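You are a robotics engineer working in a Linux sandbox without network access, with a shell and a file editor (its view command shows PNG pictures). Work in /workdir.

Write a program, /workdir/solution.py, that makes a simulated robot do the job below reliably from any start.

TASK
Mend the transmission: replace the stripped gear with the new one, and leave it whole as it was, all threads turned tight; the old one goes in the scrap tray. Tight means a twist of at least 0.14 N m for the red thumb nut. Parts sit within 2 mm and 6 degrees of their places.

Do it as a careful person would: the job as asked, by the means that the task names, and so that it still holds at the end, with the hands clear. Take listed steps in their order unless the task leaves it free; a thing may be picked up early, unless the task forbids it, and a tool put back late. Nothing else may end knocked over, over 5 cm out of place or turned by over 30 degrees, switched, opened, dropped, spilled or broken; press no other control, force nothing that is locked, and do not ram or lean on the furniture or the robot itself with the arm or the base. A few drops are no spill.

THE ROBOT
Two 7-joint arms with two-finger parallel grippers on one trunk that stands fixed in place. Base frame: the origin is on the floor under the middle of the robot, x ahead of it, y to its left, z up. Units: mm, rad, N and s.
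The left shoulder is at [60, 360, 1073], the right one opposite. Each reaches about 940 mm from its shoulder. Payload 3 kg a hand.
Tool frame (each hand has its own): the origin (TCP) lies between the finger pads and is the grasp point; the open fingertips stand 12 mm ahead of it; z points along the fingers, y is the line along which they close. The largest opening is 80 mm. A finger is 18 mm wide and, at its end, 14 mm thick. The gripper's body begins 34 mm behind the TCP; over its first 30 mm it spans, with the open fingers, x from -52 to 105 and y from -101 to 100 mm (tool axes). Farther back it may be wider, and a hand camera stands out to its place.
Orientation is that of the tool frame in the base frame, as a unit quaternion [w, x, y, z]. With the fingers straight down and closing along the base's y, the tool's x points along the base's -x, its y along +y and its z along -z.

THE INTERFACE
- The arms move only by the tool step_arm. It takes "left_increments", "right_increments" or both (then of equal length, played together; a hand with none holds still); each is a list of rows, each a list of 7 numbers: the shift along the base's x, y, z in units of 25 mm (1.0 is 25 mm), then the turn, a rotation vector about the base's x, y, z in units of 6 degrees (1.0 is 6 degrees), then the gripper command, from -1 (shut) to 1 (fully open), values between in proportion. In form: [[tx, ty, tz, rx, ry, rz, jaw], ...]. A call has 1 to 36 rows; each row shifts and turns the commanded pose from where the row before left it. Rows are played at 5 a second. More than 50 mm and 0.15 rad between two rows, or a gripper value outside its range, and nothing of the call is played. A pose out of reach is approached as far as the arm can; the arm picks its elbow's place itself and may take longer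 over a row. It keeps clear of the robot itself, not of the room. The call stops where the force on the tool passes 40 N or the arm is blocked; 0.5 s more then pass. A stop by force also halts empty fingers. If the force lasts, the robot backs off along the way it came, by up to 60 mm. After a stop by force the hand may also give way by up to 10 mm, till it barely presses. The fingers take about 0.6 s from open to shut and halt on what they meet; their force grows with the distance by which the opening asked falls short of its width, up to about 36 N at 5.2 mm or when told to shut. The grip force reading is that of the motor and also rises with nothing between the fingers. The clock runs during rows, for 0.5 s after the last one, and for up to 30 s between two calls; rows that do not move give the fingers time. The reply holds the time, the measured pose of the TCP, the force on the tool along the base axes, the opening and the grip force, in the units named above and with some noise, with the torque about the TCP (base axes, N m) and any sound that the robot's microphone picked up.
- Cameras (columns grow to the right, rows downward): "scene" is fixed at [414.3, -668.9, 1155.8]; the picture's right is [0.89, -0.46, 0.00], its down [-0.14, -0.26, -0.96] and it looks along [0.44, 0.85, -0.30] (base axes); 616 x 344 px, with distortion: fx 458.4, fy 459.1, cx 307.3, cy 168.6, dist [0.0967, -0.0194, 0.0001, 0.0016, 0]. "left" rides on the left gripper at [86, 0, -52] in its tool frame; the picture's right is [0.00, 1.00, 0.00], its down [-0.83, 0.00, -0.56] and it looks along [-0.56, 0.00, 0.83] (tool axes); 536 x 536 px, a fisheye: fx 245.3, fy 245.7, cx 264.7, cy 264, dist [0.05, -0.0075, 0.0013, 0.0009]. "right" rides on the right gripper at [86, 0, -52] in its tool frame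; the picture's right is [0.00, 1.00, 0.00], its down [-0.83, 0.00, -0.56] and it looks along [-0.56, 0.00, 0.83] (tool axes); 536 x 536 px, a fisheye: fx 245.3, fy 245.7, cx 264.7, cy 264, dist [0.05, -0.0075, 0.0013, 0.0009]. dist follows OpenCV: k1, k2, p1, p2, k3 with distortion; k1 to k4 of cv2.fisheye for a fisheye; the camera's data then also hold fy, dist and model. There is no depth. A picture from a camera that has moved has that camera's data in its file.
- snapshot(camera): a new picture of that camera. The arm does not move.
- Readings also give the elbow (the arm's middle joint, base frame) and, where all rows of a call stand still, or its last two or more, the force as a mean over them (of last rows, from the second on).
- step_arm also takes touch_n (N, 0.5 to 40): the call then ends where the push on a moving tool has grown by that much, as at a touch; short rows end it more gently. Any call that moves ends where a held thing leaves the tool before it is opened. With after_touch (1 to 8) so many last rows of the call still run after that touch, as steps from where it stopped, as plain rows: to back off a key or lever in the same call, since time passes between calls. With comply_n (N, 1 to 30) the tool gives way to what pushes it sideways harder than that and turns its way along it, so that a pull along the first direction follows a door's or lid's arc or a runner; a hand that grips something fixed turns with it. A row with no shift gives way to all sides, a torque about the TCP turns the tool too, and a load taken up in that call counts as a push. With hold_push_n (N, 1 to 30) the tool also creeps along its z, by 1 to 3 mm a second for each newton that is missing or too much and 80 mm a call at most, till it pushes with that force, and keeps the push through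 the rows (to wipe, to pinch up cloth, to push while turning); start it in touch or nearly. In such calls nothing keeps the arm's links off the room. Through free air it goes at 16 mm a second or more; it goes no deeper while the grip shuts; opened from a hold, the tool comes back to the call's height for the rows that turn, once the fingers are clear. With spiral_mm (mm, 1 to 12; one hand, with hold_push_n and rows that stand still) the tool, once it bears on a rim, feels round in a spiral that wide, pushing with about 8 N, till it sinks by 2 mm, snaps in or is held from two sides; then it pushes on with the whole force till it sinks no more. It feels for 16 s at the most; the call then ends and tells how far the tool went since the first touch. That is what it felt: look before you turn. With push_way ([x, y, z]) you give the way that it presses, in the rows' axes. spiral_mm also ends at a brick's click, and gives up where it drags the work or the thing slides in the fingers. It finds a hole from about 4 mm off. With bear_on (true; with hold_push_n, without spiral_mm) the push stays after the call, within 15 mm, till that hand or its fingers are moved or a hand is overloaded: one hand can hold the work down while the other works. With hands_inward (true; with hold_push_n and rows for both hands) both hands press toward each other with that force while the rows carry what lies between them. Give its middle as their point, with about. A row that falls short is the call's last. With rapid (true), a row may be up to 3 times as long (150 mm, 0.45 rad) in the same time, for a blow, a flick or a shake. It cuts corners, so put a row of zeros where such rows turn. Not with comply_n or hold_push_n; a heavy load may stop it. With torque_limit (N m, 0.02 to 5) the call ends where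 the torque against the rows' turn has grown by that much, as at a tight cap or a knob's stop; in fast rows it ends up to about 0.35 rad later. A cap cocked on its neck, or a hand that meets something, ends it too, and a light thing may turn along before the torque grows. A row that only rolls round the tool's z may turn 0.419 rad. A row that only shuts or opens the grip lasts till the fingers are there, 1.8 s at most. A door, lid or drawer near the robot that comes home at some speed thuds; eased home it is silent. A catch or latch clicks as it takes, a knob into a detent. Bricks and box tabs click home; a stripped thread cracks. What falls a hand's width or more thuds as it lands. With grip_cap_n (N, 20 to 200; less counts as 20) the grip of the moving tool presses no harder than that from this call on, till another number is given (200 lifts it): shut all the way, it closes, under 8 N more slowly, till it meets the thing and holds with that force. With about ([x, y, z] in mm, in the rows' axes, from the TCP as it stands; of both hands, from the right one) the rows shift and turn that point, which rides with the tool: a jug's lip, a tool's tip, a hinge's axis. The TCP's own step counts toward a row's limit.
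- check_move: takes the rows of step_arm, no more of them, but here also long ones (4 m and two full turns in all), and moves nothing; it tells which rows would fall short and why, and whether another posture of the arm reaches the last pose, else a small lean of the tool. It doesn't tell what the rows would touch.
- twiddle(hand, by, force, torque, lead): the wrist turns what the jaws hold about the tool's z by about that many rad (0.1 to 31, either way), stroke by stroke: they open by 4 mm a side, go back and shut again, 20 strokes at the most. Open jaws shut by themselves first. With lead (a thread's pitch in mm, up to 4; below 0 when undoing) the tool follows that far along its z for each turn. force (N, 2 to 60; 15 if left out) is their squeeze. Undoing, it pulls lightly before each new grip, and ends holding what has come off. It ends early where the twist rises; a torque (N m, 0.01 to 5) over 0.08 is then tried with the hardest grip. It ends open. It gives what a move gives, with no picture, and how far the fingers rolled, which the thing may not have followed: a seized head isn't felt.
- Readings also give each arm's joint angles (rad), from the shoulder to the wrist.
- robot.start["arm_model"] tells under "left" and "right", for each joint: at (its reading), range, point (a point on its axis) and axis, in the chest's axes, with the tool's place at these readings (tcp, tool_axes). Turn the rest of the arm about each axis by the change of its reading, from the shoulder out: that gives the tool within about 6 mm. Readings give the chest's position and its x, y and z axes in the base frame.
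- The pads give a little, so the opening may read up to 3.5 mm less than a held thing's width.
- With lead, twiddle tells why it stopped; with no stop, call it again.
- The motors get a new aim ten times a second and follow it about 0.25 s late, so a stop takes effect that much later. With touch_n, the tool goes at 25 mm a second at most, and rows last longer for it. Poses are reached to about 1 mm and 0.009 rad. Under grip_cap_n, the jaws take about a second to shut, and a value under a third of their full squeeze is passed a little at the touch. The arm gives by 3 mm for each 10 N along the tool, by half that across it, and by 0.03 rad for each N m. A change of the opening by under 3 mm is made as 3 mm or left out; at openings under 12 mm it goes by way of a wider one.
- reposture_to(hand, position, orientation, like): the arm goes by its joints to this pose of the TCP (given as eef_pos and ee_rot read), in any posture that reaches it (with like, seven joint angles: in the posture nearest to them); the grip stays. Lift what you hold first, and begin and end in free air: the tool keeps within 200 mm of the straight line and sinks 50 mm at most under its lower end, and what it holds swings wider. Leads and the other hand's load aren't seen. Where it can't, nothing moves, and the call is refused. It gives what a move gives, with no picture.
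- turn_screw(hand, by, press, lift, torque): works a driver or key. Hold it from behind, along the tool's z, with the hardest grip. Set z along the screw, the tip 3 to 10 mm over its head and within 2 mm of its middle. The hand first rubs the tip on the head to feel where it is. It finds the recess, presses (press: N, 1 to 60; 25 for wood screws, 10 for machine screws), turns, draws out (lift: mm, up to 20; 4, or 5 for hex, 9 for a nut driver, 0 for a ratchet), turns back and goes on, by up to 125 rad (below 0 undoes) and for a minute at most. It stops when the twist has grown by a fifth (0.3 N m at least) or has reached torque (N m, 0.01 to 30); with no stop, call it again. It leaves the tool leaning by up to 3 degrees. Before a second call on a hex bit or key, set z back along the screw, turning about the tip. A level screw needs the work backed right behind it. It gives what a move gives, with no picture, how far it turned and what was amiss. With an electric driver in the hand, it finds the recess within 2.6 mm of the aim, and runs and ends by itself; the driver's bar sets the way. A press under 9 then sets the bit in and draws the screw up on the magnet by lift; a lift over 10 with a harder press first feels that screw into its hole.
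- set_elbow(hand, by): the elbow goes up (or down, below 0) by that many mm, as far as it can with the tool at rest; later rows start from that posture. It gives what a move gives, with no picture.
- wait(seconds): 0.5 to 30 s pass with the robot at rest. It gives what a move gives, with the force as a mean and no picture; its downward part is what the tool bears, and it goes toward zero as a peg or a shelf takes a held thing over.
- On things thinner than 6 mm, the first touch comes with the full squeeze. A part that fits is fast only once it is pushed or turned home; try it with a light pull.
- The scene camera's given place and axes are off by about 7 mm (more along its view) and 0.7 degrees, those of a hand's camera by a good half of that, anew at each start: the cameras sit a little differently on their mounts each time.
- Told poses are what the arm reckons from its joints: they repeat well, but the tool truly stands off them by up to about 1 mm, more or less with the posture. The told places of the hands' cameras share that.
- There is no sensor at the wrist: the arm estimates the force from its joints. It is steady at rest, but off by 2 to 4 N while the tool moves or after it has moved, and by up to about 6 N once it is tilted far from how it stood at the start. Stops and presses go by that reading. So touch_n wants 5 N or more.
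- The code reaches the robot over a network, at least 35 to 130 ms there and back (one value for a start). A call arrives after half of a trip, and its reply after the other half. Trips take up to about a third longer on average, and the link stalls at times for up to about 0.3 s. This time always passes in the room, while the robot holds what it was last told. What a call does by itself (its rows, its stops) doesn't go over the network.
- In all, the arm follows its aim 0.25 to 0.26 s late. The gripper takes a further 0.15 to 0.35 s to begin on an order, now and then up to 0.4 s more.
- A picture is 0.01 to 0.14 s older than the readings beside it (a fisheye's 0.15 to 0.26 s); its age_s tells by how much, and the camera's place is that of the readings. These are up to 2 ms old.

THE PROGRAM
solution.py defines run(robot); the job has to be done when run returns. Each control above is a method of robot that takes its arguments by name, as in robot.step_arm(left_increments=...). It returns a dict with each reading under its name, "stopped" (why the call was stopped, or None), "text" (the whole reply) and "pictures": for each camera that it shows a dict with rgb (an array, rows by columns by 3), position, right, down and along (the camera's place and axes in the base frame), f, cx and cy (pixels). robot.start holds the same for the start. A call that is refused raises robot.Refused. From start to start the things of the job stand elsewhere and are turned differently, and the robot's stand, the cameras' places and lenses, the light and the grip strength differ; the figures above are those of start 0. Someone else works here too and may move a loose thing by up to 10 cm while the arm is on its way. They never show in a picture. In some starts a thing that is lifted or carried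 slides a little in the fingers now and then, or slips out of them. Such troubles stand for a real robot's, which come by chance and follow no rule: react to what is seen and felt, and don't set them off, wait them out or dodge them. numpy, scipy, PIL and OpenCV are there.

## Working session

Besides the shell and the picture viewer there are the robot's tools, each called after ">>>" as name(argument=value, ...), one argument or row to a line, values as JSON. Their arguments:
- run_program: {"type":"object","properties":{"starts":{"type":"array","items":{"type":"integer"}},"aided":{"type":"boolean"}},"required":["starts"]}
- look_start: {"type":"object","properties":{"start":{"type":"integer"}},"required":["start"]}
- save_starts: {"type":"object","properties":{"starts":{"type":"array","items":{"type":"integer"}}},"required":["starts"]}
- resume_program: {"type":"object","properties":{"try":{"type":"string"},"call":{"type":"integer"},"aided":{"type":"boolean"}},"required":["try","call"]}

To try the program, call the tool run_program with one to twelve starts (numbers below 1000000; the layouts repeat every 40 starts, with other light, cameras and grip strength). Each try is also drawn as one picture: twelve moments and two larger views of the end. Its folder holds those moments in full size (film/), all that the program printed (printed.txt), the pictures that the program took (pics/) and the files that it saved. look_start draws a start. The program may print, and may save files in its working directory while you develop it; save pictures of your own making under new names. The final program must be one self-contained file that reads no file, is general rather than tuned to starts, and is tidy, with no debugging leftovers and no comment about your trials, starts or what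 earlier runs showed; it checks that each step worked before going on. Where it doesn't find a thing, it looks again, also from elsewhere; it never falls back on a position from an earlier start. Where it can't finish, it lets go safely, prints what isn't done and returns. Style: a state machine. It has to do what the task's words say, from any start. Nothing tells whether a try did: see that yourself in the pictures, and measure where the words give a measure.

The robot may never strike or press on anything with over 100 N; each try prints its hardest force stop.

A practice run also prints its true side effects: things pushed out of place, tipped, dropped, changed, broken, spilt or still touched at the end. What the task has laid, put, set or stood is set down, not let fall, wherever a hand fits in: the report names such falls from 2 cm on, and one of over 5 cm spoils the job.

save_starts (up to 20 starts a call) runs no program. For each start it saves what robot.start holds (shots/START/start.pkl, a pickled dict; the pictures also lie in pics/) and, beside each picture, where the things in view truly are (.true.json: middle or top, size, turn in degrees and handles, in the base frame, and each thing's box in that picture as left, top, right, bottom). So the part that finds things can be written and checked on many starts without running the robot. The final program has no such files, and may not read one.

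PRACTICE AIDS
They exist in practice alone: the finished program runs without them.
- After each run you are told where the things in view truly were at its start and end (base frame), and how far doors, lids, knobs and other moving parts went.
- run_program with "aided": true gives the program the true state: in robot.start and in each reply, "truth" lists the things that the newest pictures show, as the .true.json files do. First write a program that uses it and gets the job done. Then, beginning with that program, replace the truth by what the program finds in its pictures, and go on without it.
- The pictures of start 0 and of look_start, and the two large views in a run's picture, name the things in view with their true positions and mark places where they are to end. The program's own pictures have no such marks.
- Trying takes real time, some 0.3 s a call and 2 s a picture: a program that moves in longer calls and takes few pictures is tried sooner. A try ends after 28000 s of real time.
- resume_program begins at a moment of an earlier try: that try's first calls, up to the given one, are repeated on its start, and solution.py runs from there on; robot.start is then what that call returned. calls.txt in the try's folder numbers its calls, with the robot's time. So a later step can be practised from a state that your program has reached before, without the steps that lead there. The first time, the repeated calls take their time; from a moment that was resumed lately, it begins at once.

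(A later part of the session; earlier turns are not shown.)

```bash
cd /workdir/dev; cat p3_view.py p4_find.py
```

```text
# -------------------------------------------------------------------- vision

class View:
    """A picture of a hand camera, with the places of the camera and of its hand."""

    def __init__(self, picture, tcp, attitude, opening, correction, held=()):
        self.rgb = np.asarray(picture['rgb'], np.float32)
        axes = np.array([picture['right'], picture['down'], picture['along']], float).T
        self.told_axes = Rotation.from_matrix(axes).as_matrix()
        self.told_place = np.array(picture['position'], float)
        self.focal = np.array([picture['f'], picture['fy']])
        self.centre = np.array([picture['cx'], picture['cy']])
        self.lens = np.r_[picture['dist'][::-1], 1.0]
        self.tcp, self.attitude, self.opening, self.held = tcp, attitude, opening, list(held)
        self.correct(correction)

    def correct(self, correction):
        """Shifts (mm) and turns (degrees) the camera from its told place, in its own axes."""
        self.place = self.told_place + self.told_axes @ correction[:3]
        self.axes = self.told_axes @ Rotation.from_rotvec(correction[3:6], degrees=True).as_matrix()
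        return self

    def project(self, points):
        local = (points - self.place) @ self.axes
        radial = np.hypot(local[..., 0], local[..., 1]) + 1e-9
        angle = np.arctan2(radial, local[..., 2])
        scale = angle * np.polyval(self.lens, angle * angle) / radial
        return local[..., :2] * scale[..., None] * self.focal + self.centre

    def at_height(self, pixels, z):
        """Where the pixels' rays meet a level plane."""
        flat = (pixels - self.centre) / self.focal
        radial = np.linalg.norm(flat, axis=-1, keepdims=True) + 1e-9
        angle = radial
        for _ in range(6):
            angle = radial / np.polyval(self.lens, angle * angle)
        rays = np.concatenate([flat * np.sin(angle) / radial, np.cos(angle)], -1) @ self.axes.T
        return self.place + rays * (z - self.place[2]) / np.minimum(rays[..., 2:], -1e-3)

    def sample(self, pixels, image=None):
        image = self.rgb if image is None else image
        rows = pixels.reshape(-1, pixels.shape[-2], 2).astype(np.float32)
        blocks = [cv2.remap(image, rows[i:i + 30000], None, cv2.INTER_LINEAR)
                  for i in range(0, len(rows), 30000)]
        return np.concatenate(blocks).reshape(pixels.shape[:-1] + image.shape[2:])

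    def shows(self, points, things=()):
        """Which points are in the picture and not hidden by the hand or by (shape, pose) things."""
        pixels = self.project(points)
        seen = np.linalg.norm(pixels - self.centre, axis=-1) < 272
        seen &= ((pixels > 6) & (pixels < np.array(self.rgb.shape[1::-1]) - 7)).all(-1)
        to_tool = self.attitude.as_matrix()
        eye = (self.place - self.tcp) @ to_tool
        sight = (points - self.place) @ to_tool + 1e-9
        half = self.opening / 2
        boxes = [((-52, -101, -120), (37, 101, -32))]
        for side in (1, -1):
            boxes += [((-10, side * (half - 0.5), -11), (10, side * (half + 16), 13)),
                      ((-12, side * (half + 5), -36), (12, side * (half + 50), -5))]
        for corners in np.array(boxes, float):
            a, b = (corners[0] - eye) / sight, (corners[1] - eye) / sight
            enter, leave = np.minimum(a, b).max(-1), np.maximum(a, b).min(-1)
            seen &= (enter > leave) | (enter > 1) | (leave < 0)
        for shape, pose in things:
            local = turned(points - pose[:3], -pose[3])
            sight = turned(self.place - pose[:3], -pose[3]) - local
            slope = sight / np.maximum(sight[..., 2:], 1e-3)
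            for discs, low, high in shape.opaque:
                for level in np.linspace(low, high, 2 + int((high - low) / 8)):
                    rise = level - local[..., 2]
                    seen &= (rise < 0.8) | (outside(local + slope * rise[..., None], discs) > 0.3)
        return seen


def contrast(step, brightness, tints):
    """How strongly colour steps across edges (inside less outside) count."""
    tinted = (step * tints).sum(-1)
    plain = np.sqrt((step * step).mean(-1))
    return np.where(tints.any(-1), tinted, plain) / (brightness + 25)


class Trace:
    """The edges of a shape that a view shows when the shape stands about at a pose."""

    def __init__(self, view, shape, pose, others=()):
        self.view = view
        points = placed(shape.points, pose)
        facing = (turned(shape.normals, pose[3]) * unit(view.place - points)).sum(1)
        turned_out = (shape.side * facing > 0.05) | (shape.side == 0)
        keep = turned_out & view.shows(points, [(shape, np.asarray(pose, float)), *others])
        self.index = np.flatnonzero(keep)
        self.points, self.normals = shape.points[self.index], shape.normals[self.index]
        self.tints, self.blur, self.run = shape.tints[self.index], shape.blur[self.index], shape.run[self.index]
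        self.faint = shape.faint
        self.share = len(self.index) / np.count_nonzero(turned_out)
        self.found = self.across = self.strength = None

    def frame(self, pose):
        """The edges' pixels, with unit steps across (outward) and along them."""
        points = placed(self.points, pose)
        normals = turned(self.normals, pose[3])
        pixels = self.view.project(points)
        along = unit(self.view.project(points + 0.3 * np.cross(UP, normals)) - pixels)
        across = along[:, ::-1] * (-1, 1)
        outward = self.view.project(points + 0.3 * normals) - pixels
        return pixels, across * np.sign((outward * across).sum(1))[:, None], along

    def measure(self, pose, reach):
        """Looks for each edge up to reach pixels to either side of where the pose puts it."""
        if not len(self.index):
            self.found, self.across, self.strength = np.zeros((0, 2)), np.zeros((0, 2)), np.zeros(0)
            return
        pixels, across, along = self.frame(pose)
        offsets = np.arange(-reach - 4, reach + 4.1, 0.5)
        lines = pixels + offsets[:, None, None] * across
        profile = np.mean([self.view.sample(lines + k * self.run[:, None] * along)
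                           for k in np.linspace(-1, 1, 7)], 0)
        step = np.empty_like(profile)
        for blur in np.unique(self.blur):
            chosen = self.blur == blur
            step[:, chosen] = -5 * blur * gaussian_filter1d(profile[:, chosen], 1.8 * blur, 0, 1)
        score = contrast(step, profile.mean((0, 2)), self.tints)
        peaks = (score[1:-1] >= score[:-2]) & (score[1:-1] >= score[2:])
        nearness = np.clip(1 - 0.5 * (offsets[1:-1] / reach) ** 2, 0, 1) * (abs(offsets[1:-1]) <= reach)
        merit = np.where(peaks, score[1:-1], 0) * nearness[:, None]
        best, each = merit.argmax(0) + 1, np.arange(len(pixels))
        a, b, c = score[best - 1, each], score[best, each], score[best + 1, each]
        shift = offsets[best] + np.clip(0.25 * (a - c) / np.minimum(a - 2 * b + c, -1e-9), -0.5, 0.5)
        self.found, self.across = pixels + shift[:, None] * across, across
        self.strength = np.where(merit.max(0) > 0, np.clip(1.9 * b / self.faint - 0.25, 0, 1), 0)

    def misses(self, pose):
        """How many pixels the measured edges lie from the shape's."""
        pixels = self.view.project(placed(self.points, pose))
        return ((self.found - pixels) * self.across).sum(1) / self.blur

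    def residuals(self, pose):
        misses = self.misses(pose)
        return np.sign(misses) * np.sqrt(self.strength * np.log1p((misses / 0.6) ** 2))


def fit(views, shape, pose, spread, others=(), reaches=(4, 3, 2.5, 2, 2)):
    """Refines a pose that is known to within spread. Gives it and the share of edges that agree."""
    start = pose = np.array(pose, float)
    for reach in reaches:
        traces = [Trace(view, shape, pose, others) for view in views]
        if sum(len(trace.index) for trace in traces) < 12:
            return start, 0.0
        for trace in traces:
            trace.measure(pose, reach)
        pose = least_squares(
            lambda p: np.concatenate([t.residuals(p) for t in traces] + [(p - start) / spread]),
            pose, max_nfev=15).x
    agree = np.concatenate([(abs(t.misses(pose)) < 0.8) & (t.strength > 0.15) for t in traces])
    return pose, float(agree.mean())


def calibrate(views, board):
    """Finds the camera's correction, and the board's place, from the board's edges in the views."""
    def unpack(values):
        return values[:6], np.array([values[6], values[7], board[2], values[8]])

    def residuals(values):
        correction, pose = unpack(values)
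        for view in views:
            view.correct(correction)
        return np.concatenate([t.residuals(pose) for t in traces] + [correction / ([4] * 3 + [0.08] * 3)])

    values = np.r_[np.zeros(6), board[0], board[1], board[3]]
    for reach in (16, 6, 3):
        correction, pose = unpack(values)
        traces = [Trace(view.correct(correction), BOARD, pose) for view in views]
        for trace in traces:
            trace.measure(pose, reach)
            trace.blur = trace.blur * reach / 3
        values = least_squares(residuals, values, max_nfev=30).x
    correction, pose = unpack(values)
    misses = residuals(values)[:-6]
    strong = np.concatenate([t.strength for t in traces]) > 0.3
    return correction, pose, float(np.mean(strong & (abs(misses) < 1)))
def rate(view, shape, poses, width):
    """A rough measure of how well the picture bears out the shape at each of the poses."""
    scale = view.focal[0] / np.linalg.norm(poses[:, :3] - view.place, axis=1).mean()
    image = cv2.GaussianBlur(view.rgb, (0, 0), max(0.8, 0.45 * width * scale))
    some = np.linspace(0, len(shape.points) - 1, min(len(shape.points), 110)).astype(int)
    side, rates = shape.side[some], []
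    for block in np.array_split(poses, 1 + len(poses) // 1500):
        points = placed(shape.points[some], block)
        normals = turned(shape.normals[some], block[:, 3:])
        shown = (side == 0) | (side * ((view.place - points) * normals).sum(-1) > 0)
        inner = view.sample(view.project(points - width * normals), image)
        outer = view.sample(view.project(points + width * normals), image)
        steps = contrast(inner - outer, (inner + outer).mean(-1) / 2, shape.tints[some])
        rates.append((np.tanh(steps / shape.faint) * shown).sum(1) / shown.sum(1))
    return np.concatenate(rates)


def candidates(view, shape, guess, radius, swing, step, count, others=None):
    """The best rated poses on a grid round the guess, well apart from each other."""
    line = np.arange(-(radius // step), radius // step + 1) * step
    shifts = np.stack(np.meshgrid(line, line, 0), -1).reshape(-1, 3)
    places = guess[:3] + shifts[np.linalg.norm(shifts, axis=1) <= radius]
    if others is not None:
        places = places[view.shows(places + shape.height * UP, others)]
    turn = min(3 * step, 12)
    turns = min(swing, shape.period / 2) // turn
    poses = np.concatenate([np.c_[places, np.full(len(places), guess[3] + k * turn)]
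                            for k in np.arange(-turns, turns + 1)])
    if not len(poses):
        return []
    rates, best = rate(view, shape, poses, 0.6 * step), []
    while len(best) < count and rates.max() > 0:
        best.append(poses[rates.argmax()])
        near = np.hypot(*(poses - best[-1])[:, :2].T) < 3 * step
        rates[near & (abs(poses[:, 3] - best[-1][3]) <= (turn / 2 if others is None else 360))] = 0
    return best


def find(view, shape, guess, radius, swing, others=(), slack=0.3):
    """Fits of the shape within radius, swing and slack (in height) of the guess, the best first."""
    guess, grain = np.array(guess, float), shape.grain
    if radius <= 2 * grain:
        starts = [guess, *candidates(view, shape, guess, radius, swing, grain / 2, 4 if shape.period else 1)]
    else:
        rough = candidates(view, shape, guess, radius, swing, grain, 3 + radius // 40, others)
        starts = [start for pose in rough
                  for start in candidates(view, shape, pose, 2 * grain, min(swing, 30), grain / 2, 1)]
    spread = [3, 3, slack, 5 if shape.period else 0.01]
    return sorted((fit([view], shape, start, spread, others) for start in starts), key=lambda f: -f[1])


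def is_brass(view, gear):
    face = outline(disc(16), 4)[0]
    pixels = view.project(gear[:3] + np.c_[face, np.full(len(face), GEAR_SHAPE.height)])
    red, _, blue = np.median(view.sample(pixels), 0)
    return red - blue > 0.22 * (red + blue)


def sight_board(view):
    """The rough pose of the green board, if any of it shows, and whether all of it does."""
    red, green, _ = cv2.GaussianBlur(view.rgb, (0, 0), 2).transpose(2, 0, 1)
    greenness = np.where(green > 25, (green - red) / (green + red + 1), -1)
    level = np.percentile(greenness, 99)
    mask = greenness > max(level - 0.05, np.median(greenness[green > 25]) + 0.04)
    count, labels, stats, _ = cv2.connectedComponentsWithStats(
        cv2.morphologyEx(mask.astype(np.uint8), cv2.MORPH_OPEN, np.ones((3, 3))))
    if count < 2 or stats[1:, cv2.CC_STAT_AREA].max() < 1500:
        return None, False
    pixels = np.argwhere(labels == 1 + stats[1:, cv2.CC_STAT_AREA].argmax())[:, ::-1]
    depth = 300.0
    flat = (view.at_height(pixels, view.place[2] - depth) - view.place)[:, :2]
    middle, sides, yaw = cv2.minAreaRect(flat.astype(np.float32))
    scale = 2 * BOARD_HALF[0] / min(sides)
    pose = np.r_[view.place + scale * np.r_[middle, -depth], wrap(yaw + 90 * (sides[0] > sides[1]), 180)]
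    if abs(scale * max(sides) / (2 * BOARD_HALF[1]) - 1) > 0.1:
        return pose, False
    pose, agreement = fit([view], BOARD, pose, [20, 20, 20, 3], reaches=(10, 6, 4, 3))
    return pose, agreement > 0.5
```

```bash
cd /workdir/dev; cat p5_hand.py p6_bench.py
```

```text
# ---------------------------------------------------------------------- hands

class Setback(Exception):
    """A step has not worked. It may be tried again."""


class Dropped(Setback):
    """The held part has left the fingers."""


def stance_at(point, yaw=0.0, tilt=0.0):
    return np.array([*point[:3], yaw, tilt], float)


def raised(stance, by):
    return stance + (0, 0, by, 0, 0)


def at_level(stance, z):
    return raised(stance, z - stance[2])


def attitude_of(stances):
    return Rotation.from_euler('ZY', np.asarray(stances)[..., 3:], degrees=True) * FINGERS_DOWN


def clearance(stance, opening, points, floor):
    """How far the hand, with its fingers at this opening, keeps from the points and the floor."""
    attitude, half = attitude_of(stance).as_matrix(), opening / 2
    boxes = np.array([((-9, -half - 15, -12), (9, half + 15, 12)),
                      ((-15, -half - 26, -34), (15, half + 26, -12)),
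                      ((-52, -101, -64), (105, 101, -34)),
                      ((-60, -105, -200), (115, 105, -64))], float)
    local = (points - stance[:3]) @ attitude
    beyond = np.maximum(boxes[:, :1] - local, local - boxes[:, 1:])
    lowest = stance[2] + np.minimum(boxes[2:, 0] * attitude[2], boxes[2:, 1] * attitude[2]).sum(1).min()
    return min(np.linalg.norm(np.maximum(beyond, 0), axis=-1).min(initial=np.inf), 2 * (lowest - floor))


class Link:
    """The robot, with its newest readings and the sounds that it has heard."""

    def __init__(self, robot):
        self.robot, self.reply, self.sounds = robot, robot.start, ''

    def call(self, control, **arguments):
        try:
            reply = getattr(self.robot, control)(**arguments)
        except self.robot.Refused as refusal:
            raise Setback(f'{control} was refused: {refusal}') from None
        self.reply = {**self.reply, **reply}
        self.sounds += str(reply.get('heard') or '')
        return reply


class Hand:
    """One arm with its gripper and camera."""

    def __init__(self, link, side):
        self.link, self.side = link, side
        self.inward = 1 if side == 'right' else -1
        model = link.robot.start['arm_model'][side]
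        self.shoulder = np.array(link.robot.start['chest position']) + model['point'][0]
        self.roll_range = np.degrees(model['range'][6])
        self.rest = stance_at(self.shoulder + (370, 80 * self.inward, 0))
        self.jaw = 1.0
        self.correction, self.calibrated = np.zeros(6), False
        self.load, self.load_rise, self.load_turn = None, 0.0, 0.0
        self.view = None

    def read(self, name):
        return np.array(self.link.reply[f'{self.side}_{name}'], float)

    @property
    def position(self):
        return self.read('eef_pos')

    @property
    def attitude(self):
        return Rotation.from_quat(np.roll(self.read('ee_rot'), -1))

    @property
    def opening(self):
        return float(self.read('gripper_width'))

    @property
    def stance(self):
        yaw, tilt, _ = (self.attitude * FINGERS_DOWN.inv()).as_euler('ZYX', degrees=True)
        about = self.bearing(self.position) - self.inward * np.degrees(self.read('joint angles')[6])
        return stance_at(self.position, about + wrap(yaw - about), tilt)

    @property
    def load_pose(self):
        return self.stance[:4] + (0, 0, -self.load_rise, self.load_turn)

    def bearing(self, point):
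        return np.degrees(np.arctan2(point[1] - self.shoulder[1], point[0] - self.shoulder[0]))

    def yaw_range(self, point):
        low, high = sorted(self.bearing(point) - self.inward * self.roll_range)
        return low + 25, high - 25

    def reaches(self, stance):
        along = attitude_of(stance).apply(UP)
        wrist = stance[:3] - 207 * along - self.shoulder
        stretch = np.hypot(wrist @ along, np.linalg.norm(np.cross(wrist, along)) - 88)
        low, high = self.yaw_range(stance)
        return 300 < stretch < 715 and low <= stance[3] <= high

    def toward(self, point):
        """The upright stance nearest to a point that is well within reach."""
        way = np.asarray(point[:2]) - self.shoulder[:2]
        return stance_at([*(self.shoulder[:2] + unit(way) * np.clip(np.hypot(*way), 430, 770)), point[2]])

    def picture(self, reply):
        held = [(self.load.shape, self.load_pose)] if self.load else []
        return View(reply['pictures'][self.side], self.position, self.attitude, self.opening,
                    self.correction, held)

    def look(self):
        self.link.call('wait', seconds=0.5)
        self.check_load()
        self.view = self.picture(self.link.call('snapshot', camera=self.side))
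        return self.view

    def check_load(self, stopped=''):
        if self.load and ('left the tool' in stopped or self.opening < self.load.width - 4):
            raise Dropped(f'the {self.load.name} has slipped out of the fingers')

    def play(self, steps, **options):
        """Plays steps of mm and degrees, and tells why they were stopped, if they were."""
        rows = [[*map(float, np.divide(step, (25, 25, 25, 6, 6, 6))), self.jaw] for step in steps]
        for first in range(0, len(rows), 36):
            reply = self.link.call('step_arm', **{f'{self.side}_increments': rows[first:first + 36]}, **options)
            self.check_load(reply['stopped'] or '')
            if reply['stopped']:
                return reply['stopped']
        return None

    def head_for(self, goal, pace, **options):
        here = self.stance
        count = int(max(np.linalg.norm((goal - here)[:3]) / pace, abs(goal - here)[3:].sum() / 7)) + 1
        path = np.linspace(here, goal, count + 1)
        attitudes = Rotation.concatenate([self.attitude, attitude_of(path[1:])])
        turns = (attitudes[1:] * attitudes[:-1].inv()).as_rotvec(degrees=True)
        return self.play(np.c_[np.diff(path[:, :3], axis=0), turns], **options)

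    def move(self, goal, pace=25, **options):
        """Goes through free air to a stance."""
        for _ in range(3):
            stopped = self.head_for(goal, pace, **options)
            if stopped:
                raise Setback(f'the {self.side} hand has met something')
            if abs(self.stance - goal).max() < 3:
                return
        raise Setback(f'the {self.side} hand falls short of its aim')

    def settle(self, goal):
        for _ in range(3):
            if (abs(self.stance - goal) < (0.2, 0.2, 0.4, 0.5, 0.5)).all():
                return
            self.move(goal, 8)

    def rise(self, z):
        if self.position[2] < z - 2:
            self.move(at_level(self.stance, z), 15)

    def travel(self, goal, safe_z):
        """Goes to a stance at or above the safe height."""
        self.rise(safe_z)
        self.move(at_level(goal, max(goal[2], safe_z)), 20 if self.load else 35)

    def feel_down(self, goal, force, pace=2):
        """Sinks toward a stance till it touches, and tells whether it did."""
        return bool(self.head_for(goal, pace, touch_n=force))

    def press(self, force, steps, **options):
        """Plays steps while pushing along the fingers."""
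        return self.play(steps, hold_push_n=force, **options)

    def ease(self, force):
        """Takes back the depth that a push has left in the commanded pose."""
        self.play([(0, 0, 0.2 * force, 0, 0, 0)] * 3)

    def open(self, opening):
        self.load, self.jaw = None, min(opening, 80) / 40 - 1
        self.play([STILL])

    def shut(self, squeeze=200):
        self.jaw = -1.0
        self.play([STILL] * 2, grip_cap_n=squeeze)

    def twiddle(self, **arguments):
        """Turns what the jaws are round, and tells why that stopped and how far it went."""
        self.load, yaw = None, self.stance[3]
        reply = self.link.call('twiddle', hand=self.side, **arguments)
        stopped = reply['stopped'] or ''
        if 'come off' not in stopped:
            self.open(NUT.width + 12)
            self.move(stance_at(self.position, yaw))
        return stopped, abs(reply['fingers rolled'])
# ---------------------------------------------------------------------- bench

class Bench:
    """What is known of the things on the repair board."""

    def __init__(self, board):
        self.board = board
        self.places = {}   # the poses of the things that stand or lie by themselves
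        self.mounted = {part: part.seat for part in (OLD_GEAR, PLATE, NUT, HOOD)}

    @property
    def level(self):
        return self.board[2]

    def pose(self, thing):
        if thing in self.mounted:
            return self.places[GEARBOX] + (0, 0, self.mounted[thing], 0)
        return self.places[thing]

    def shape(self, thing):
        """A thing's shape; that of the transmission takes in the mounted parts."""
        shape = copy(thing.shape)
        for part, height in self.mounted.items() if thing is GEARBOX else ():
            shape.opaque = shape.opaque + [(discs, low + height, high + height)
                                           for discs, low, high in part.shape.opaque]
            shape.skin = np.r_[shape.skin, part.shape.skin + height * UP]
            shape.height = max(shape.height, height + part.shape.height)
        return shape

    def others(self, thing):
        return [(self.shape(other), pose) for other, pose in self.places.items() if other is not thing]

    def obstacles(self, but=None):
        return np.concatenate([placed(shape.skin, pose) for shape, pose in self.others(but)])

    def off_board(self, points):
        return outside(turned(points[..., :2] - self.board[:2], -self.board[3]), MAT)

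    def in_tray(self, point):
        tray = self.places.get(TRAY)
        return tray is not None and abs(turned(point[:2] - tray[:2], -tray[3])).max() < 45

    def supports(self, thing, pose):
        """The heights of what a thing may lie on at a place, the likeliest first."""
        if thing is NEW_GEAR and gap(pose, self.places.get(PEG, pose)) < 12:
            return [self.level + PEG_LEDGE, self.level]
        if isinstance(thing, Part) and self.in_tray(pose):
            return [self.level + TRAY_FLOOR]
        return [self.level - 4 * (self.off_board(pose) > 0)]

    def believes(self, view, thing, pose, agreement, others):
        share = Trace(view, self.shape(thing), pose, others).share
        if np.less((agreement, share), thing.shape.sure).any() or self.off_board(pose) > 120:
            return False
        return thing not in (OLD_GEAR, NEW_GEAR) or is_brass(view, pose) == (thing is OLD_GEAR)

    def confirm(self, view, thing, guess, swing=30):
        """Notes the pose of a thing that shows close to the guess, and tells whether it does."""
        shape, others = self.shape(thing), self.others(thing) + view.held
        pose, agreement = find(view, shape, guess, 2 * shape.grain, swing, others)[0]
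        if not self.believes(view, thing, pose, agreement, others):
            return False
        self.places[thing] = np.r_[pose[:2], guess[2], wrap(pose[3])]
        if thing is NEW_GEAR and pose[2] > self.level + PEG_LEDGE - 1:
            self.places[PEG] = np.r_[pose[:2], self.level, 0]
        return True

    def search(self, view, thing, guess, radius, swing):
        """Like confirm, for a thing that may be anywhere within the radius."""
        shape, others = self.shape(thing), self.others(thing) + view.held
        for pose, agreement in find(view, shape, guess, radius, swing, others, slack=4):
            sight = np.r_[pose[:3] + shape.height / 2 * UP - view.place, 0]
            if self.believes(view, thing, pose, agreement, others) and any(
                    self.confirm(view, thing, pose + sight * (z - pose[2]) / sight[2])
                    for z in self.supports(thing, pose)):
                return True
        return False

    def height_on_shaft(self, view, part):
        """How high over the board a part sits on the shaft, or None if it is not seen there."""
        base = self.places[GEARBOX]
        poses = base + np.outer(part.seat + np.arange(-1, 14), (0, 0, 1, 0))
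        start = poses[rate(view, part.shape, poses, 0.8).argmax()]
        pose, agreement = fit([view], part.shape, start, [0.1, 0.1, 3, 5 if part.shape.period else 0.01])
        return pose[2] - self.level if agreement > 0.45 else None

    def update(self, view, thing, radius=130):
        """Finds a thing again: where it was, or round there, or fallen back on the shaft."""
        if thing in self.mounted:
            thing = GEARBOX
        last = self.places[thing]
        if (self.confirm(view, thing, last, 30 if isinstance(thing, Part) else 0)
                or self.search(view, thing, last, radius, 180 if radius > 130 else 40)):
            return True
        height = self.height_on_shaft(view, thing) if isinstance(thing, Part) else None
        if height is not None:
            self.mounted[thing] = height
            del self.places[thing]
        return height is not None

    def review(self, view):
        """Looks for the things that should show well but are no longer where they were."""
        for thing, pose in list(self.places.items()):
            shape, others = self.shape(thing), self.others(thing) + view.held
            if thing is PEG or gap(pose, view.place) > 220 or Trace(view, shape, pose, others).share < shape.sure[1]:
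                continue
            if fit([view], shape, pose, [3, 3, 1, 3], others)[1] < shape.sure[0] - 0.05:
                self.search(view, thing, pose, 130, 40)

    def free_spots(self, wish, radius):
        """Places on the board with this much room round them, the nearest to the wish first."""
        line = np.arange(-300, 301, 12)
        spots = wish[:2] + np.stack(np.meshgrid(line, line), -1).reshape(-1, 2)
        spots = spots[self.off_board(spots) < -35]
        spots = spots[KDTree(self.obstacles()[:, :2]).query(spots)[0] > radius]
        spots = [np.r_[spot, self.level] for spot in spots if not self.in_tray(spot)]
        return sorted(spots, key=lambda spot: gap(spot, wish))
```

```bash
cd /workdir/dev; cat p7_job.py
```

```text
# ------------------------------------------------------------------------ job

YAWS = np.arange(-210, 211, 15)
TILTS = (0, 12, -12, 20, -20, 32, -32)
THREAD_START = 92     # the nut's height over the board where its thread begins
THREAD_PITCH = 1.0
HOOD_ON_CATCH = 55.4  # the hood's height over the board before it is pressed home
SNUG = 0.1            # N m; the transmission bears this much without being held
TIGHT = 0.16          # N m; a little over what the task asks
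RETRIES = 4


class State(Enum):
    SURVEY = 'finding the things'
    HOOD_OFF = 'taking off the hood'
    NUT_OFF = 'taking off the thumb nut'
    PLATE_OFF = 'taking off the pressure plate'
    GEAR_OUT = 'putting the stripped gear in the scrap tray'
    GEAR_IN = 'fitting the new gear'
    PLATE_ON = 'fitting the pressure plate'
    NUT_ON = 'screwing on the thumb nut'
    TIGHTEN = 'tightening the thumb nut'
    HOOD_ON = 'fitting the hood'
    INSPECT = 'the last check'
    DONE = 'done'


class Job:
    """The states of the repair, each of which gives the next, and the skills that they use."""

    def __init__(self, robot):
        self.link = Link(robot)
        self.hands = [Hand(self.link, side) for side in ('right', 'left')]
        self.bench = None
        self.hand = None

    # Choosing a hand and its stance

    def nearest(self, point):
        return min(self.hands, key=lambda hand: gap(hand.shoulder, point) - hand.inward)

    def serves(self, hand, goal):
        return hand is self.nearest(goal) or hand.reaches(stance_at(goal))

    def safe_z(self):
        """The height at which the hand at work, and what it holds, pass over everything."""
        return self.bench.level + 120 + max(12, self.hand.load_rise if self.hand.load else 0)

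    def best_stance(self, hand, point, part, liking=0.0, yaws=YAWS, tilts=(0,)):
        """The cost and stance of the best way to have the open fingers round a part at a point."""
        points = self.bench.obstacles(but=part)
        distances = np.hypot(*(points - point[:3])[:, :2].T)
        points = points[(distances > max(21, part.width / 2 + 1)) & (distances < 190)]
        best = np.inf, None
        for tilt, yaw in product(tilts, yaws):
            stance = raised(stance_at(point, yaw, tilt), min(abs(tilt) / 7, 3))
            cost = 4 * abs(tilt) + 0.1 * abs(yaw - liking)
            if cost < best[0] and hand.reaches(stance):
                room = clearance(stance, part.width + 14, points, self.bench.level)
                cost += 3 * max(0, 14 - room)
                if room > 3 and cost < best[0]:
                    best = cost, stance
        return best

    def choose_grip(self, part, goal):
        pose, options = self.bench.pose(part), []
        for hand in self.hands:
            cost, stance = self.best_stance(hand, pose[:3] + part.rise * UP, part,
                                            liking=pose[3] if part is HOOD else 0, tilts=TILTS)
            cost += 45 * (not self.serves(hand, goal)) + 0.02 * gap(hand.shoulder, pose) + (hand is not self.hand)
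            options.append((cost, hand, stance))
        _, hand, stance = min(options, key=lambda option: option[0])
        if stance is None:
            raise Setback(f'no hand gets at the {part.name}')
        return hand, stance

    def choose_spot(self, spots, tilts):
        """The best stance in which to set the held part down on one of the spots."""
        hand, best = self.hand, (np.inf, None)
        liking = -hand.load_turn if hand.load is HOOD else 0
        for spot in spots:
            if gap(spot, spots[0]) > best[0]:
                break
            cost, stance = self.best_stance(hand, spot + hand.load_rise * UP, hand.load, liking, tilts=tilts)
            if cost + gap(spot, spots[0]) < best[0]:
                best = cost + gap(spot, spots[0]), stance
        if best[1] is None:
            raise Setback(f'there is no room to set the {hand.load.name} down')
        return best[1]

    # Looking

    def employ(self, hand):
        """Makes a hand the one at work, with the other out of its way."""
        for other in self.hands:
            if other is not hand and gap(other.position, other.rest) > 20:
                other.travel(other.rest, other.rest[2] - 100)
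        self.hand = hand

    def circle_board(self):
        """Pictures of the board from all round, by the hand at work."""
        hand, board, views = self.hand, self.bench.board, []
        low, high = hand.yaw_range(hand.toward(board))
        rounds = np.linspace(low + 15, high - 15, 4)[::hand.inward]
        shifts = [(0, 0, 250), (-40, -70, 165), (0, 0, 165), (-40, 70, 165), (0, 0, 165), (-30, 0, 165)]
        for shift, yaw in zip(shifts, [0, *rounds, 0]):
            hand.travel(stance_at(hand.toward(board[:3] + shift), yaw), board[2] + 160)
            views.append(hand.look())
        return views

    def calibrate(self, views):
        self.hand.correction, board, agreement = calibrate(views, self.bench.board)
        if agreement < 0.4:
            raise Setback(f"the {self.hand.side} camera does not make out the board's edges")
        self.hand.calibrated = True
        return board

    def use(self, hand):
        self.employ(hand)
        if not hand.calibrated:
            self.calibrate(self.circle_board())

    def locate(self, thing):
        """Finds a thing from where the hand stands, or else from elsewhere. Tells if it stayed put."""
        hand, bench, before = self.hand, self.bench, self.bench.pose(thing)
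        view = hand.look()
        bench.review(view)
        if bench.update(view, thing):
            return np.linalg.norm((bench.pose(thing) - before)[:3]) < 5
        lookouts = [(before[:2], 200, 0), (before[:2], 200, 90), (bench.board[:2], 250, 180),
                    (bench.board[:2] + (-50, 150), 220, 0), (bench.board[:2] + (-50, -150), 220, 0)]
        for place, height, turn in lookouts:
            point = hand.toward([*place, bench.level + height])
            low, high = hand.yaw_range(point)
            hand.travel(stance_at(point, np.clip(turn * hand.inward, low, high)), self.safe_z())
            if bench.update(hand.look(), thing, radius=330):
                return False
        raise Setback(f'the {thing.name} is nowhere to be seen')

    def see_load(self, view):
        """The pose of the held part."""
        hand = self.hand
        pose, agreement = find(view, hand.load.shape, hand.load_pose, 4, 36)[0]
        if agreement < 0.45:
            raise Setback(f'the {hand.load.name} sits badly in the fingers')
        hand.load_turn = pose[3] - hand.stance[3]
        return pose

    # Handling

    def reach_for(self, part, goal):
        """Brings the open fingers of the best hand round a part."""
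        for _ in range(5):
            hand, stance = self.choose_grip(part, goal)
            self.use(hand)
            hand.open(part.width + 20)
            hand.travel(stance, self.safe_z())
            if not self.locate(part):
                continue
            again, checked = self.choose_grip(part, goal)
            if again is not hand or abs(checked - stance).max() > 20:
                continue
            hand.move(raised(checked, 20), 10, touch_n=12)
            if self.locate(part):
                break
        else:
            raise Setback(f'the {part.name} does not stay where it is seen')
        checked[:2] = self.bench.pose(part)[:2]
        hand.settle(raised(checked, 20))
        if hand.feel_down(checked, 8, pace=4) and hand.position[2] > checked[2] + 2.5:
            raise Setback(f'the fingers do not get round the {part.name}')
        hand.settle(checked)

    def take_hold(self, part):
        """Shuts the fingers on a part and lifts it clear."""
        hand, bench, pose = self.hand, self.bench, self.bench.pose(part)
        hand.shut(part.squeeze)
        if abs(hand.opening - part.width) > 2.5:
            raise Setback(f'the fingers have missed the {part.name}')
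        hand.load, hand.load_rise, hand.load_turn = part, hand.position[2] - pose[2], pose[3] - hand.stance[3]
        bench.mounted.pop(part, None)
        bench.places.pop(part, None)
        hand.move(raised(hand.stance, 34), 5)
        hand.rise(self.safe_z())

    def set_down(self, stance):
        """Lowers the held part till it rests, lets go and sees where it lies."""
        hand, part = self.hand, self.hand.load
        hand.move(raised(stance, 28), 12, touch_n=12)
        touched = hand.feel_down(raised(stance, -8), 5, pace=3)
        if not touched or hand.position[2] > stance[2] + 6:
            raise Setback(f'the {part.name} does not come to rest where it should')
        pose = hand.load_pose
        pose[2] = self.bench.supports(part, pose)[0]
        hand.open(part.width + 9)
        self.bench.places[part] = pose
        hand.move(raised(hand.stance, 40), 8)
        self.locate(part)
        hand.rise(self.safe_z())

    def lay_aside(self, goal):
        """Sets the held part down on the board, where the hand that serves the goal gets at it."""
        hand, bench, part = self.hand, self.bench, self.hand.load
        shaft, taker = bench.places[GEARBOX], self.nearest(goal)
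        wish = shaft[:2] + np.multiply(part.lane, (1, self.nearest(shaft).inward))
        radius = np.hypot(*part.shape.skin[:, :2].T).max() + 8
        for _ in range(3):
            spots = [spot for spot in bench.free_spots(wish, radius) if taker.reaches(stance_at(spot + (25, 0, 0)))]
            stance = self.choose_spot(spots, [round(hand.stance[4])])
            if abs(hand.stance - stance)[[0, 1, 3]].max() < 5:
                return self.set_down(stance)
            hand.travel(stance, self.safe_z())
            bench.review(hand.look())
        raise Setback(f'no place stays free for the {part.name}')

    def pick_up(self, part, goal):
        self.reach_for(part, goal)
        if part is NUT and NUT in self.bench.mounted:
            self.unscrew()
        self.take_hold(part)

    def fetch(self, part, thing):
        """Gets a part into an upright hand that serves the thing, by way of the board if need be."""
        for _ in range(3):
            goal = self.bench.pose(thing)[:3] + (SHAFT_TOP if thing is GEARBOX else 0) * UP
            self.pick_up(part, goal)
            if abs(self.hand.stance[4]) < 3 and self.serves(self.hand, goal):
                return
            self.lay_aside(goal)
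        raise Setback(f'the {part.name} cannot be brought to the {thing.name}')

    def take_off(self, part):
        self.pick_up(part, self.bench.places[GEARBOX])
        self.lay_aside(self.bench.places[GEARBOX])

    def unscrew(self):
        """Turns the nut off its thread, after which it hangs a little low in the fingers."""
        for _ in range(6):
            if 'come off' in self.hand.twiddle(by=-31, force=25, lead=-THREAD_PITCH)[0]:
                self.bench.mounted[NUT] = self.hand.position[2] - self.bench.level - NUT.rise - 3
                return
        raise Setback('the thumb nut does not come off')

    def screw_down(self):
        """Runs the nut down its thread till the twist rises."""
        for _ in range(5):
            if 'rose' in self.hand.twiddle(by=31, force=20, lead=THREAD_PITCH, torque=SNUG)[0]:
                return
        raise Setback('the thumb nut does not run down its thread')

    def line_up(self, skew):
        """Brings the held part over the shaft and turns it to fit, but for the skew."""
        hand, bench, part = self.hand, self.bench, self.hand.load
        height = SHAFT_TOP + (7 if part is HOOD else 3)
        pose = hand.load_pose
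        for attempt in range(6):
            shaft, here = bench.places[GEARBOX], hand.stance
            period = part.shape.period or 15
            fitting = here[3] + wrap(shaft[3] + skew - pose[3], period) if part.shape.period else 0
            seat = np.r_[shaft[:2], bench.level + part.seat + hand.load_rise]
            stance = self.best_stance(hand, seat, part, here[3] if attempt else 0,
                                      fitting + period * np.arange(-14, 15))[1]
            if stance is None:
                raise Setback(f'the hand cannot hold the {part.name} over the shaft')
            stance[:2] -= turned((pose - here[:4])[:2], stance[3] - here[3])
            stance = raised(stance, height - part.seat)
            if attempt > 1 and (abs(stance - here) < (1.2, 1.2, 2, 3, 1)).all():
                return stance
            if attempt == 0 or abs(stance - here).max() > 6:
                hand.travel(stance, self.safe_z())
            if attempt:
                hand.move(stance, 8, touch_n=12)
                hand.settle(stance)
            self.locate(GEARBOX)
            pose = self.see_load(hand.view)
        raise Setback(f'the {part.name} does not line up with the shaft')

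    def slide_on(self, stance, rest):
        """Lowers the held part along its guide, and tells whether it got down to where it rests."""
        hand, part = self.hand, self.hand.load
        base = self.bench.level + hand.load_rise
        entry = at_level(stance, base + part.entry + 3)
        if not hand.feel_down(entry, 10, pace=5):
            hand.settle(entry)
        hand.feel_down(at_level(stance, base + rest - 3), 7, pace=1.5)
        if hand.position[2] - base > rest + 1.5:
            on_rim = hand.position[2] - base > part.entry - 2
            hand.press(10, [STILL] * (2 if on_rim else 12), **({'spiral_mm': 2.5} if on_rim else {}))
            depth = hand.position[2] - base
            hand.ease(8)
            return depth < rest + 1.5
        return True

    def mount(self, part, rest):
        """Fetches a part and puts it on the transmission, still holding it."""
        self.fetch(part, GEARBOX)
        for skew in (0, 0, 4, -4):
            stance = self.line_up(skew)
            if self.slide_on(stance, rest):
                return
            self.hand.move(at_level(self.hand.stance, stance[2]), 5)
        raise Setback(f'the {part.name} does not go on')

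    def leave_mounted(self, part):
        """Lets go of a part on the transmission and sees that it sits on its seat."""
        hand, bench = self.hand, self.bench
        hand.open(part.width + 14)
        bench.mounted[part] = part.seat
        hand.move(at_level(hand.stance, self.safe_z()), 8)
        self.locate(GEARBOX)
        height = bench.height_on_shaft(hand.view, part)
        if height is not None and height > part.seat + 3:
            bench.mounted[part] = height
            raise Setback(f'the {part.name} stands {height - part.seat:.0f} mm proud of its seat')

    # The states

    def find_board(self):
        sightings = [sight_board(hand.picture(self.link.robot.start)) for hand in self.hands]
        lookouts = list(product(self.hands, (0, 150, -150)))
        while not any(whole for _, whole in sightings):
            if not lookouts:
                raise Setback('the repair board is nowhere to be seen')
            hand, aside = lookouts.pop(0)
            glimpses = [board[:2] for board, _ in sightings if board is not None]
            x, y = glimpses[-1] if glimpses else hand.rest[:2] + (200, 0)
            self.employ(hand)
            hand.travel(hand.toward([x, y + aside, hand.rest[2] - 30]), hand.rest[2] - 30)
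            sightings.append(sight_board(hand.look()))
        return next(board for board, whole in sightings if whole)

    def find_things(self, views):
        bench = self.bench
        bench.places.clear()
        for thing in (GEARBOX, TRAY, NEW_GEAR):
            if not any(bench.search(view, thing, bench.board, 300, swing)
                       for swing, view in product((20, 180), views)):
                raise Setback(f'the {thing.name} is nowhere to be seen')

    def touch_board(self):
        """The board's height, felt with the fingertips."""
        hand, bench = self.hand, self.bench
        hand.open(40)
        spots = bench.free_spots(bench.board[:2] - (115, 0), 60)
        for spot in spots:
            stance = stance_at(spot + 12 * UP)
            if hand.reaches(stance) and clearance(raised(stance, -15), 40, bench.obstacles(), -np.inf) > 12:
                hand.travel(stance, self.safe_z() + 20)
                hand.move(raised(stance, 30), 12, touch_n=12)
                touched = hand.feel_down(raised(stance, -25), 5)
                level = hand.position[2] - 12.3
                hand.rise(self.safe_z())
                if touched:
                    return level
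                break
        raise Setback('the board cannot be felt')

    def survey(self):
        self.bench = bench = Bench(self.find_board())
        self.employ(self.nearest(bench.board))
        views = self.circle_board()
        bench.board = self.calibrate(views)
        self.find_things(views)
        sunk = self.touch_board() - bench.level
        bench.board[2] += sunk
        bench.board = self.calibrate(views)
        for pose in bench.places.values():
            pose[2] += sunk
        return State.HOOD_OFF

    def hood_off(self):
        self.take_off(HOOD)
        return State.NUT_OFF

    def nut_off(self):
        self.take_off(NUT)
        return State.PLATE_OFF

    def plate_off(self):
        self.take_off(PLATE)
        return State.GEAR_OUT

    def gear_out(self):
        bench = self.bench
        self.fetch(OLD_GEAR, TRAY)
        hand = self.hand
        for _ in range(4):
            tray = bench.places[TRAY]
            spots = [placed([(x, y, TRAY_FLOOR)], tray)[0] for x, y in product((0, -8, 8, -16, 16), repeat=2)]
            stance = self.choose_spot(sorted(spots, key=lambda spot: gap(spot, tray)), TILTS[:5])
            hand.travel(stance, self.safe_z())
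            if self.locate(TRAY):
                break
        else:
            raise Setback('the scrap tray does not stay where it is seen')
        stance[:2] += (bench.places[TRAY] - tray)[:2]
        self.set_down(stance)
        if not bench.in_tray(bench.pose(OLD_GEAR)):
            raise Setback('the stripped gear is not in the tray')
        return State.INSPECT if HOOD in bench.mounted else State.GEAR_IN

    def gear_in(self):
        self.mount(NEW_GEAR, NEW_GEAR.seat)
        self.leave_mounted(NEW_GEAR)
        return State.PLATE_ON

    def plate_on(self):
        self.mount(PLATE, PLATE.seat)
        self.leave_mounted(PLATE)
        return State.NUT_ON

    def nut_on(self):
        self.mount(NUT, THREAD_START)
        self.bench.mounted[NUT] = THREAD_START
        self.screw_down()
        self.leave_mounted(NUT)
        return State.TIGHTEN

    def tighten(self):
        """Turns the nut till the fingers slide on it, pressing down so that the transmission stays put."""
        self.reach_for(NUT, self.bench.places[GEARBOX])
        hand = self.hand
        grip = hand.stance
        for _ in range(3):
            hand.settle(grip + (0, 0, 0, 45, 0))
            hand.shut()
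            hand.press(10, [(0, 0, 0, 0, 0, -3)] * 30)
            hand.open(NUT.width + 12)
            hand.ease(11)
            hand.settle(grip)
            stopped, rolled = hand.twiddle(by=0.2, force=20, lead=THREAD_PITCH, torque=TIGHT)
            if 'rose' in stopped and rolled < 0.1:
                self.leave_mounted(NUT)
                return State.HOOD_ON
            self.screw_down()
        raise Setback('the thumb nut does not get tight')

    def hood_on(self):
        self.mount(HOOD, HOOD_ON_CATCH)
        hand = self.hand
        before, self.link.sounds = hand.position[2], ''
        hand.press(26, [STILL] * 8)
        home = 'snap' in self.link.sounds or hand.position[2] < before - 1
        hand.ease(20)
        if not home:
            raise Setback('the hood does not snap home')
        self.leave_mounted(HOOD)
        return State.INSPECT

    def inspect(self):
        hand, bench = self.hand, self.bench
        hand.travel(hand.toward(bench.places[TRAY][:3] + (-40, 0, 170)), self.safe_z())
        self.locate(TRAY)
        self.locate(OLD_GEAR)
        return State.DONE if bench.in_tray(bench.pose(OLD_GEAR)) else State.GEAR_OUT

    # After a setback

    def recover(self):
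        """Leaves the hand at work empty and clear of the things."""
        hand, bench = self.hand, self.bench
        if not hand or not bench:
            return
        if hand.load:
            try:
                hand.check_load()
                hand.rise(self.safe_z())
                self.lay_aside(bench.places[GEARBOX])
            except Setback:
                self.let_go()
        hand.open(max(hand.opening + 6, 30))
        hand.rise(self.safe_z())

    def let_go(self):
        """Lowers whatever is still held till it rests, and opens."""
        hand, part = self.hand, self.hand.load
        if part:
            self.bench.places[part] = np.r_[hand.load_pose[:2], self.bench.level, hand.load_pose[3]]
            hand.load = None
            if hand.opening > part.width - 4:
                hand.feel_down(at_level(hand.stance, self.bench.level), 6, pace=4)


def run(robot):
    job = Job(robot)
    state, setbacks = State.SURVEY, 0
    while state is not State.DONE and setbacks <= RETRIES:
        try:
            if setbacks:
                job.recover()
            state, setbacks = getattr(job, state.name.lower())(), 0
        except Setback as setback:
            print(f'While {state.value}: {setback}.')
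            setbacks += 1
    try:
        job.recover()
        job.employ(None)
    except Setback as setback:
        print(f'While drawing back: {setback}.')
    if state is State.DONE:
        print('The transmission is mended, and the stripped gear is in the scrap tray.')
    else:
        left = list(State)[list(State).index(state):-1]
        print('Not done:', '; '.join(step.value for step in left) + '.')
```

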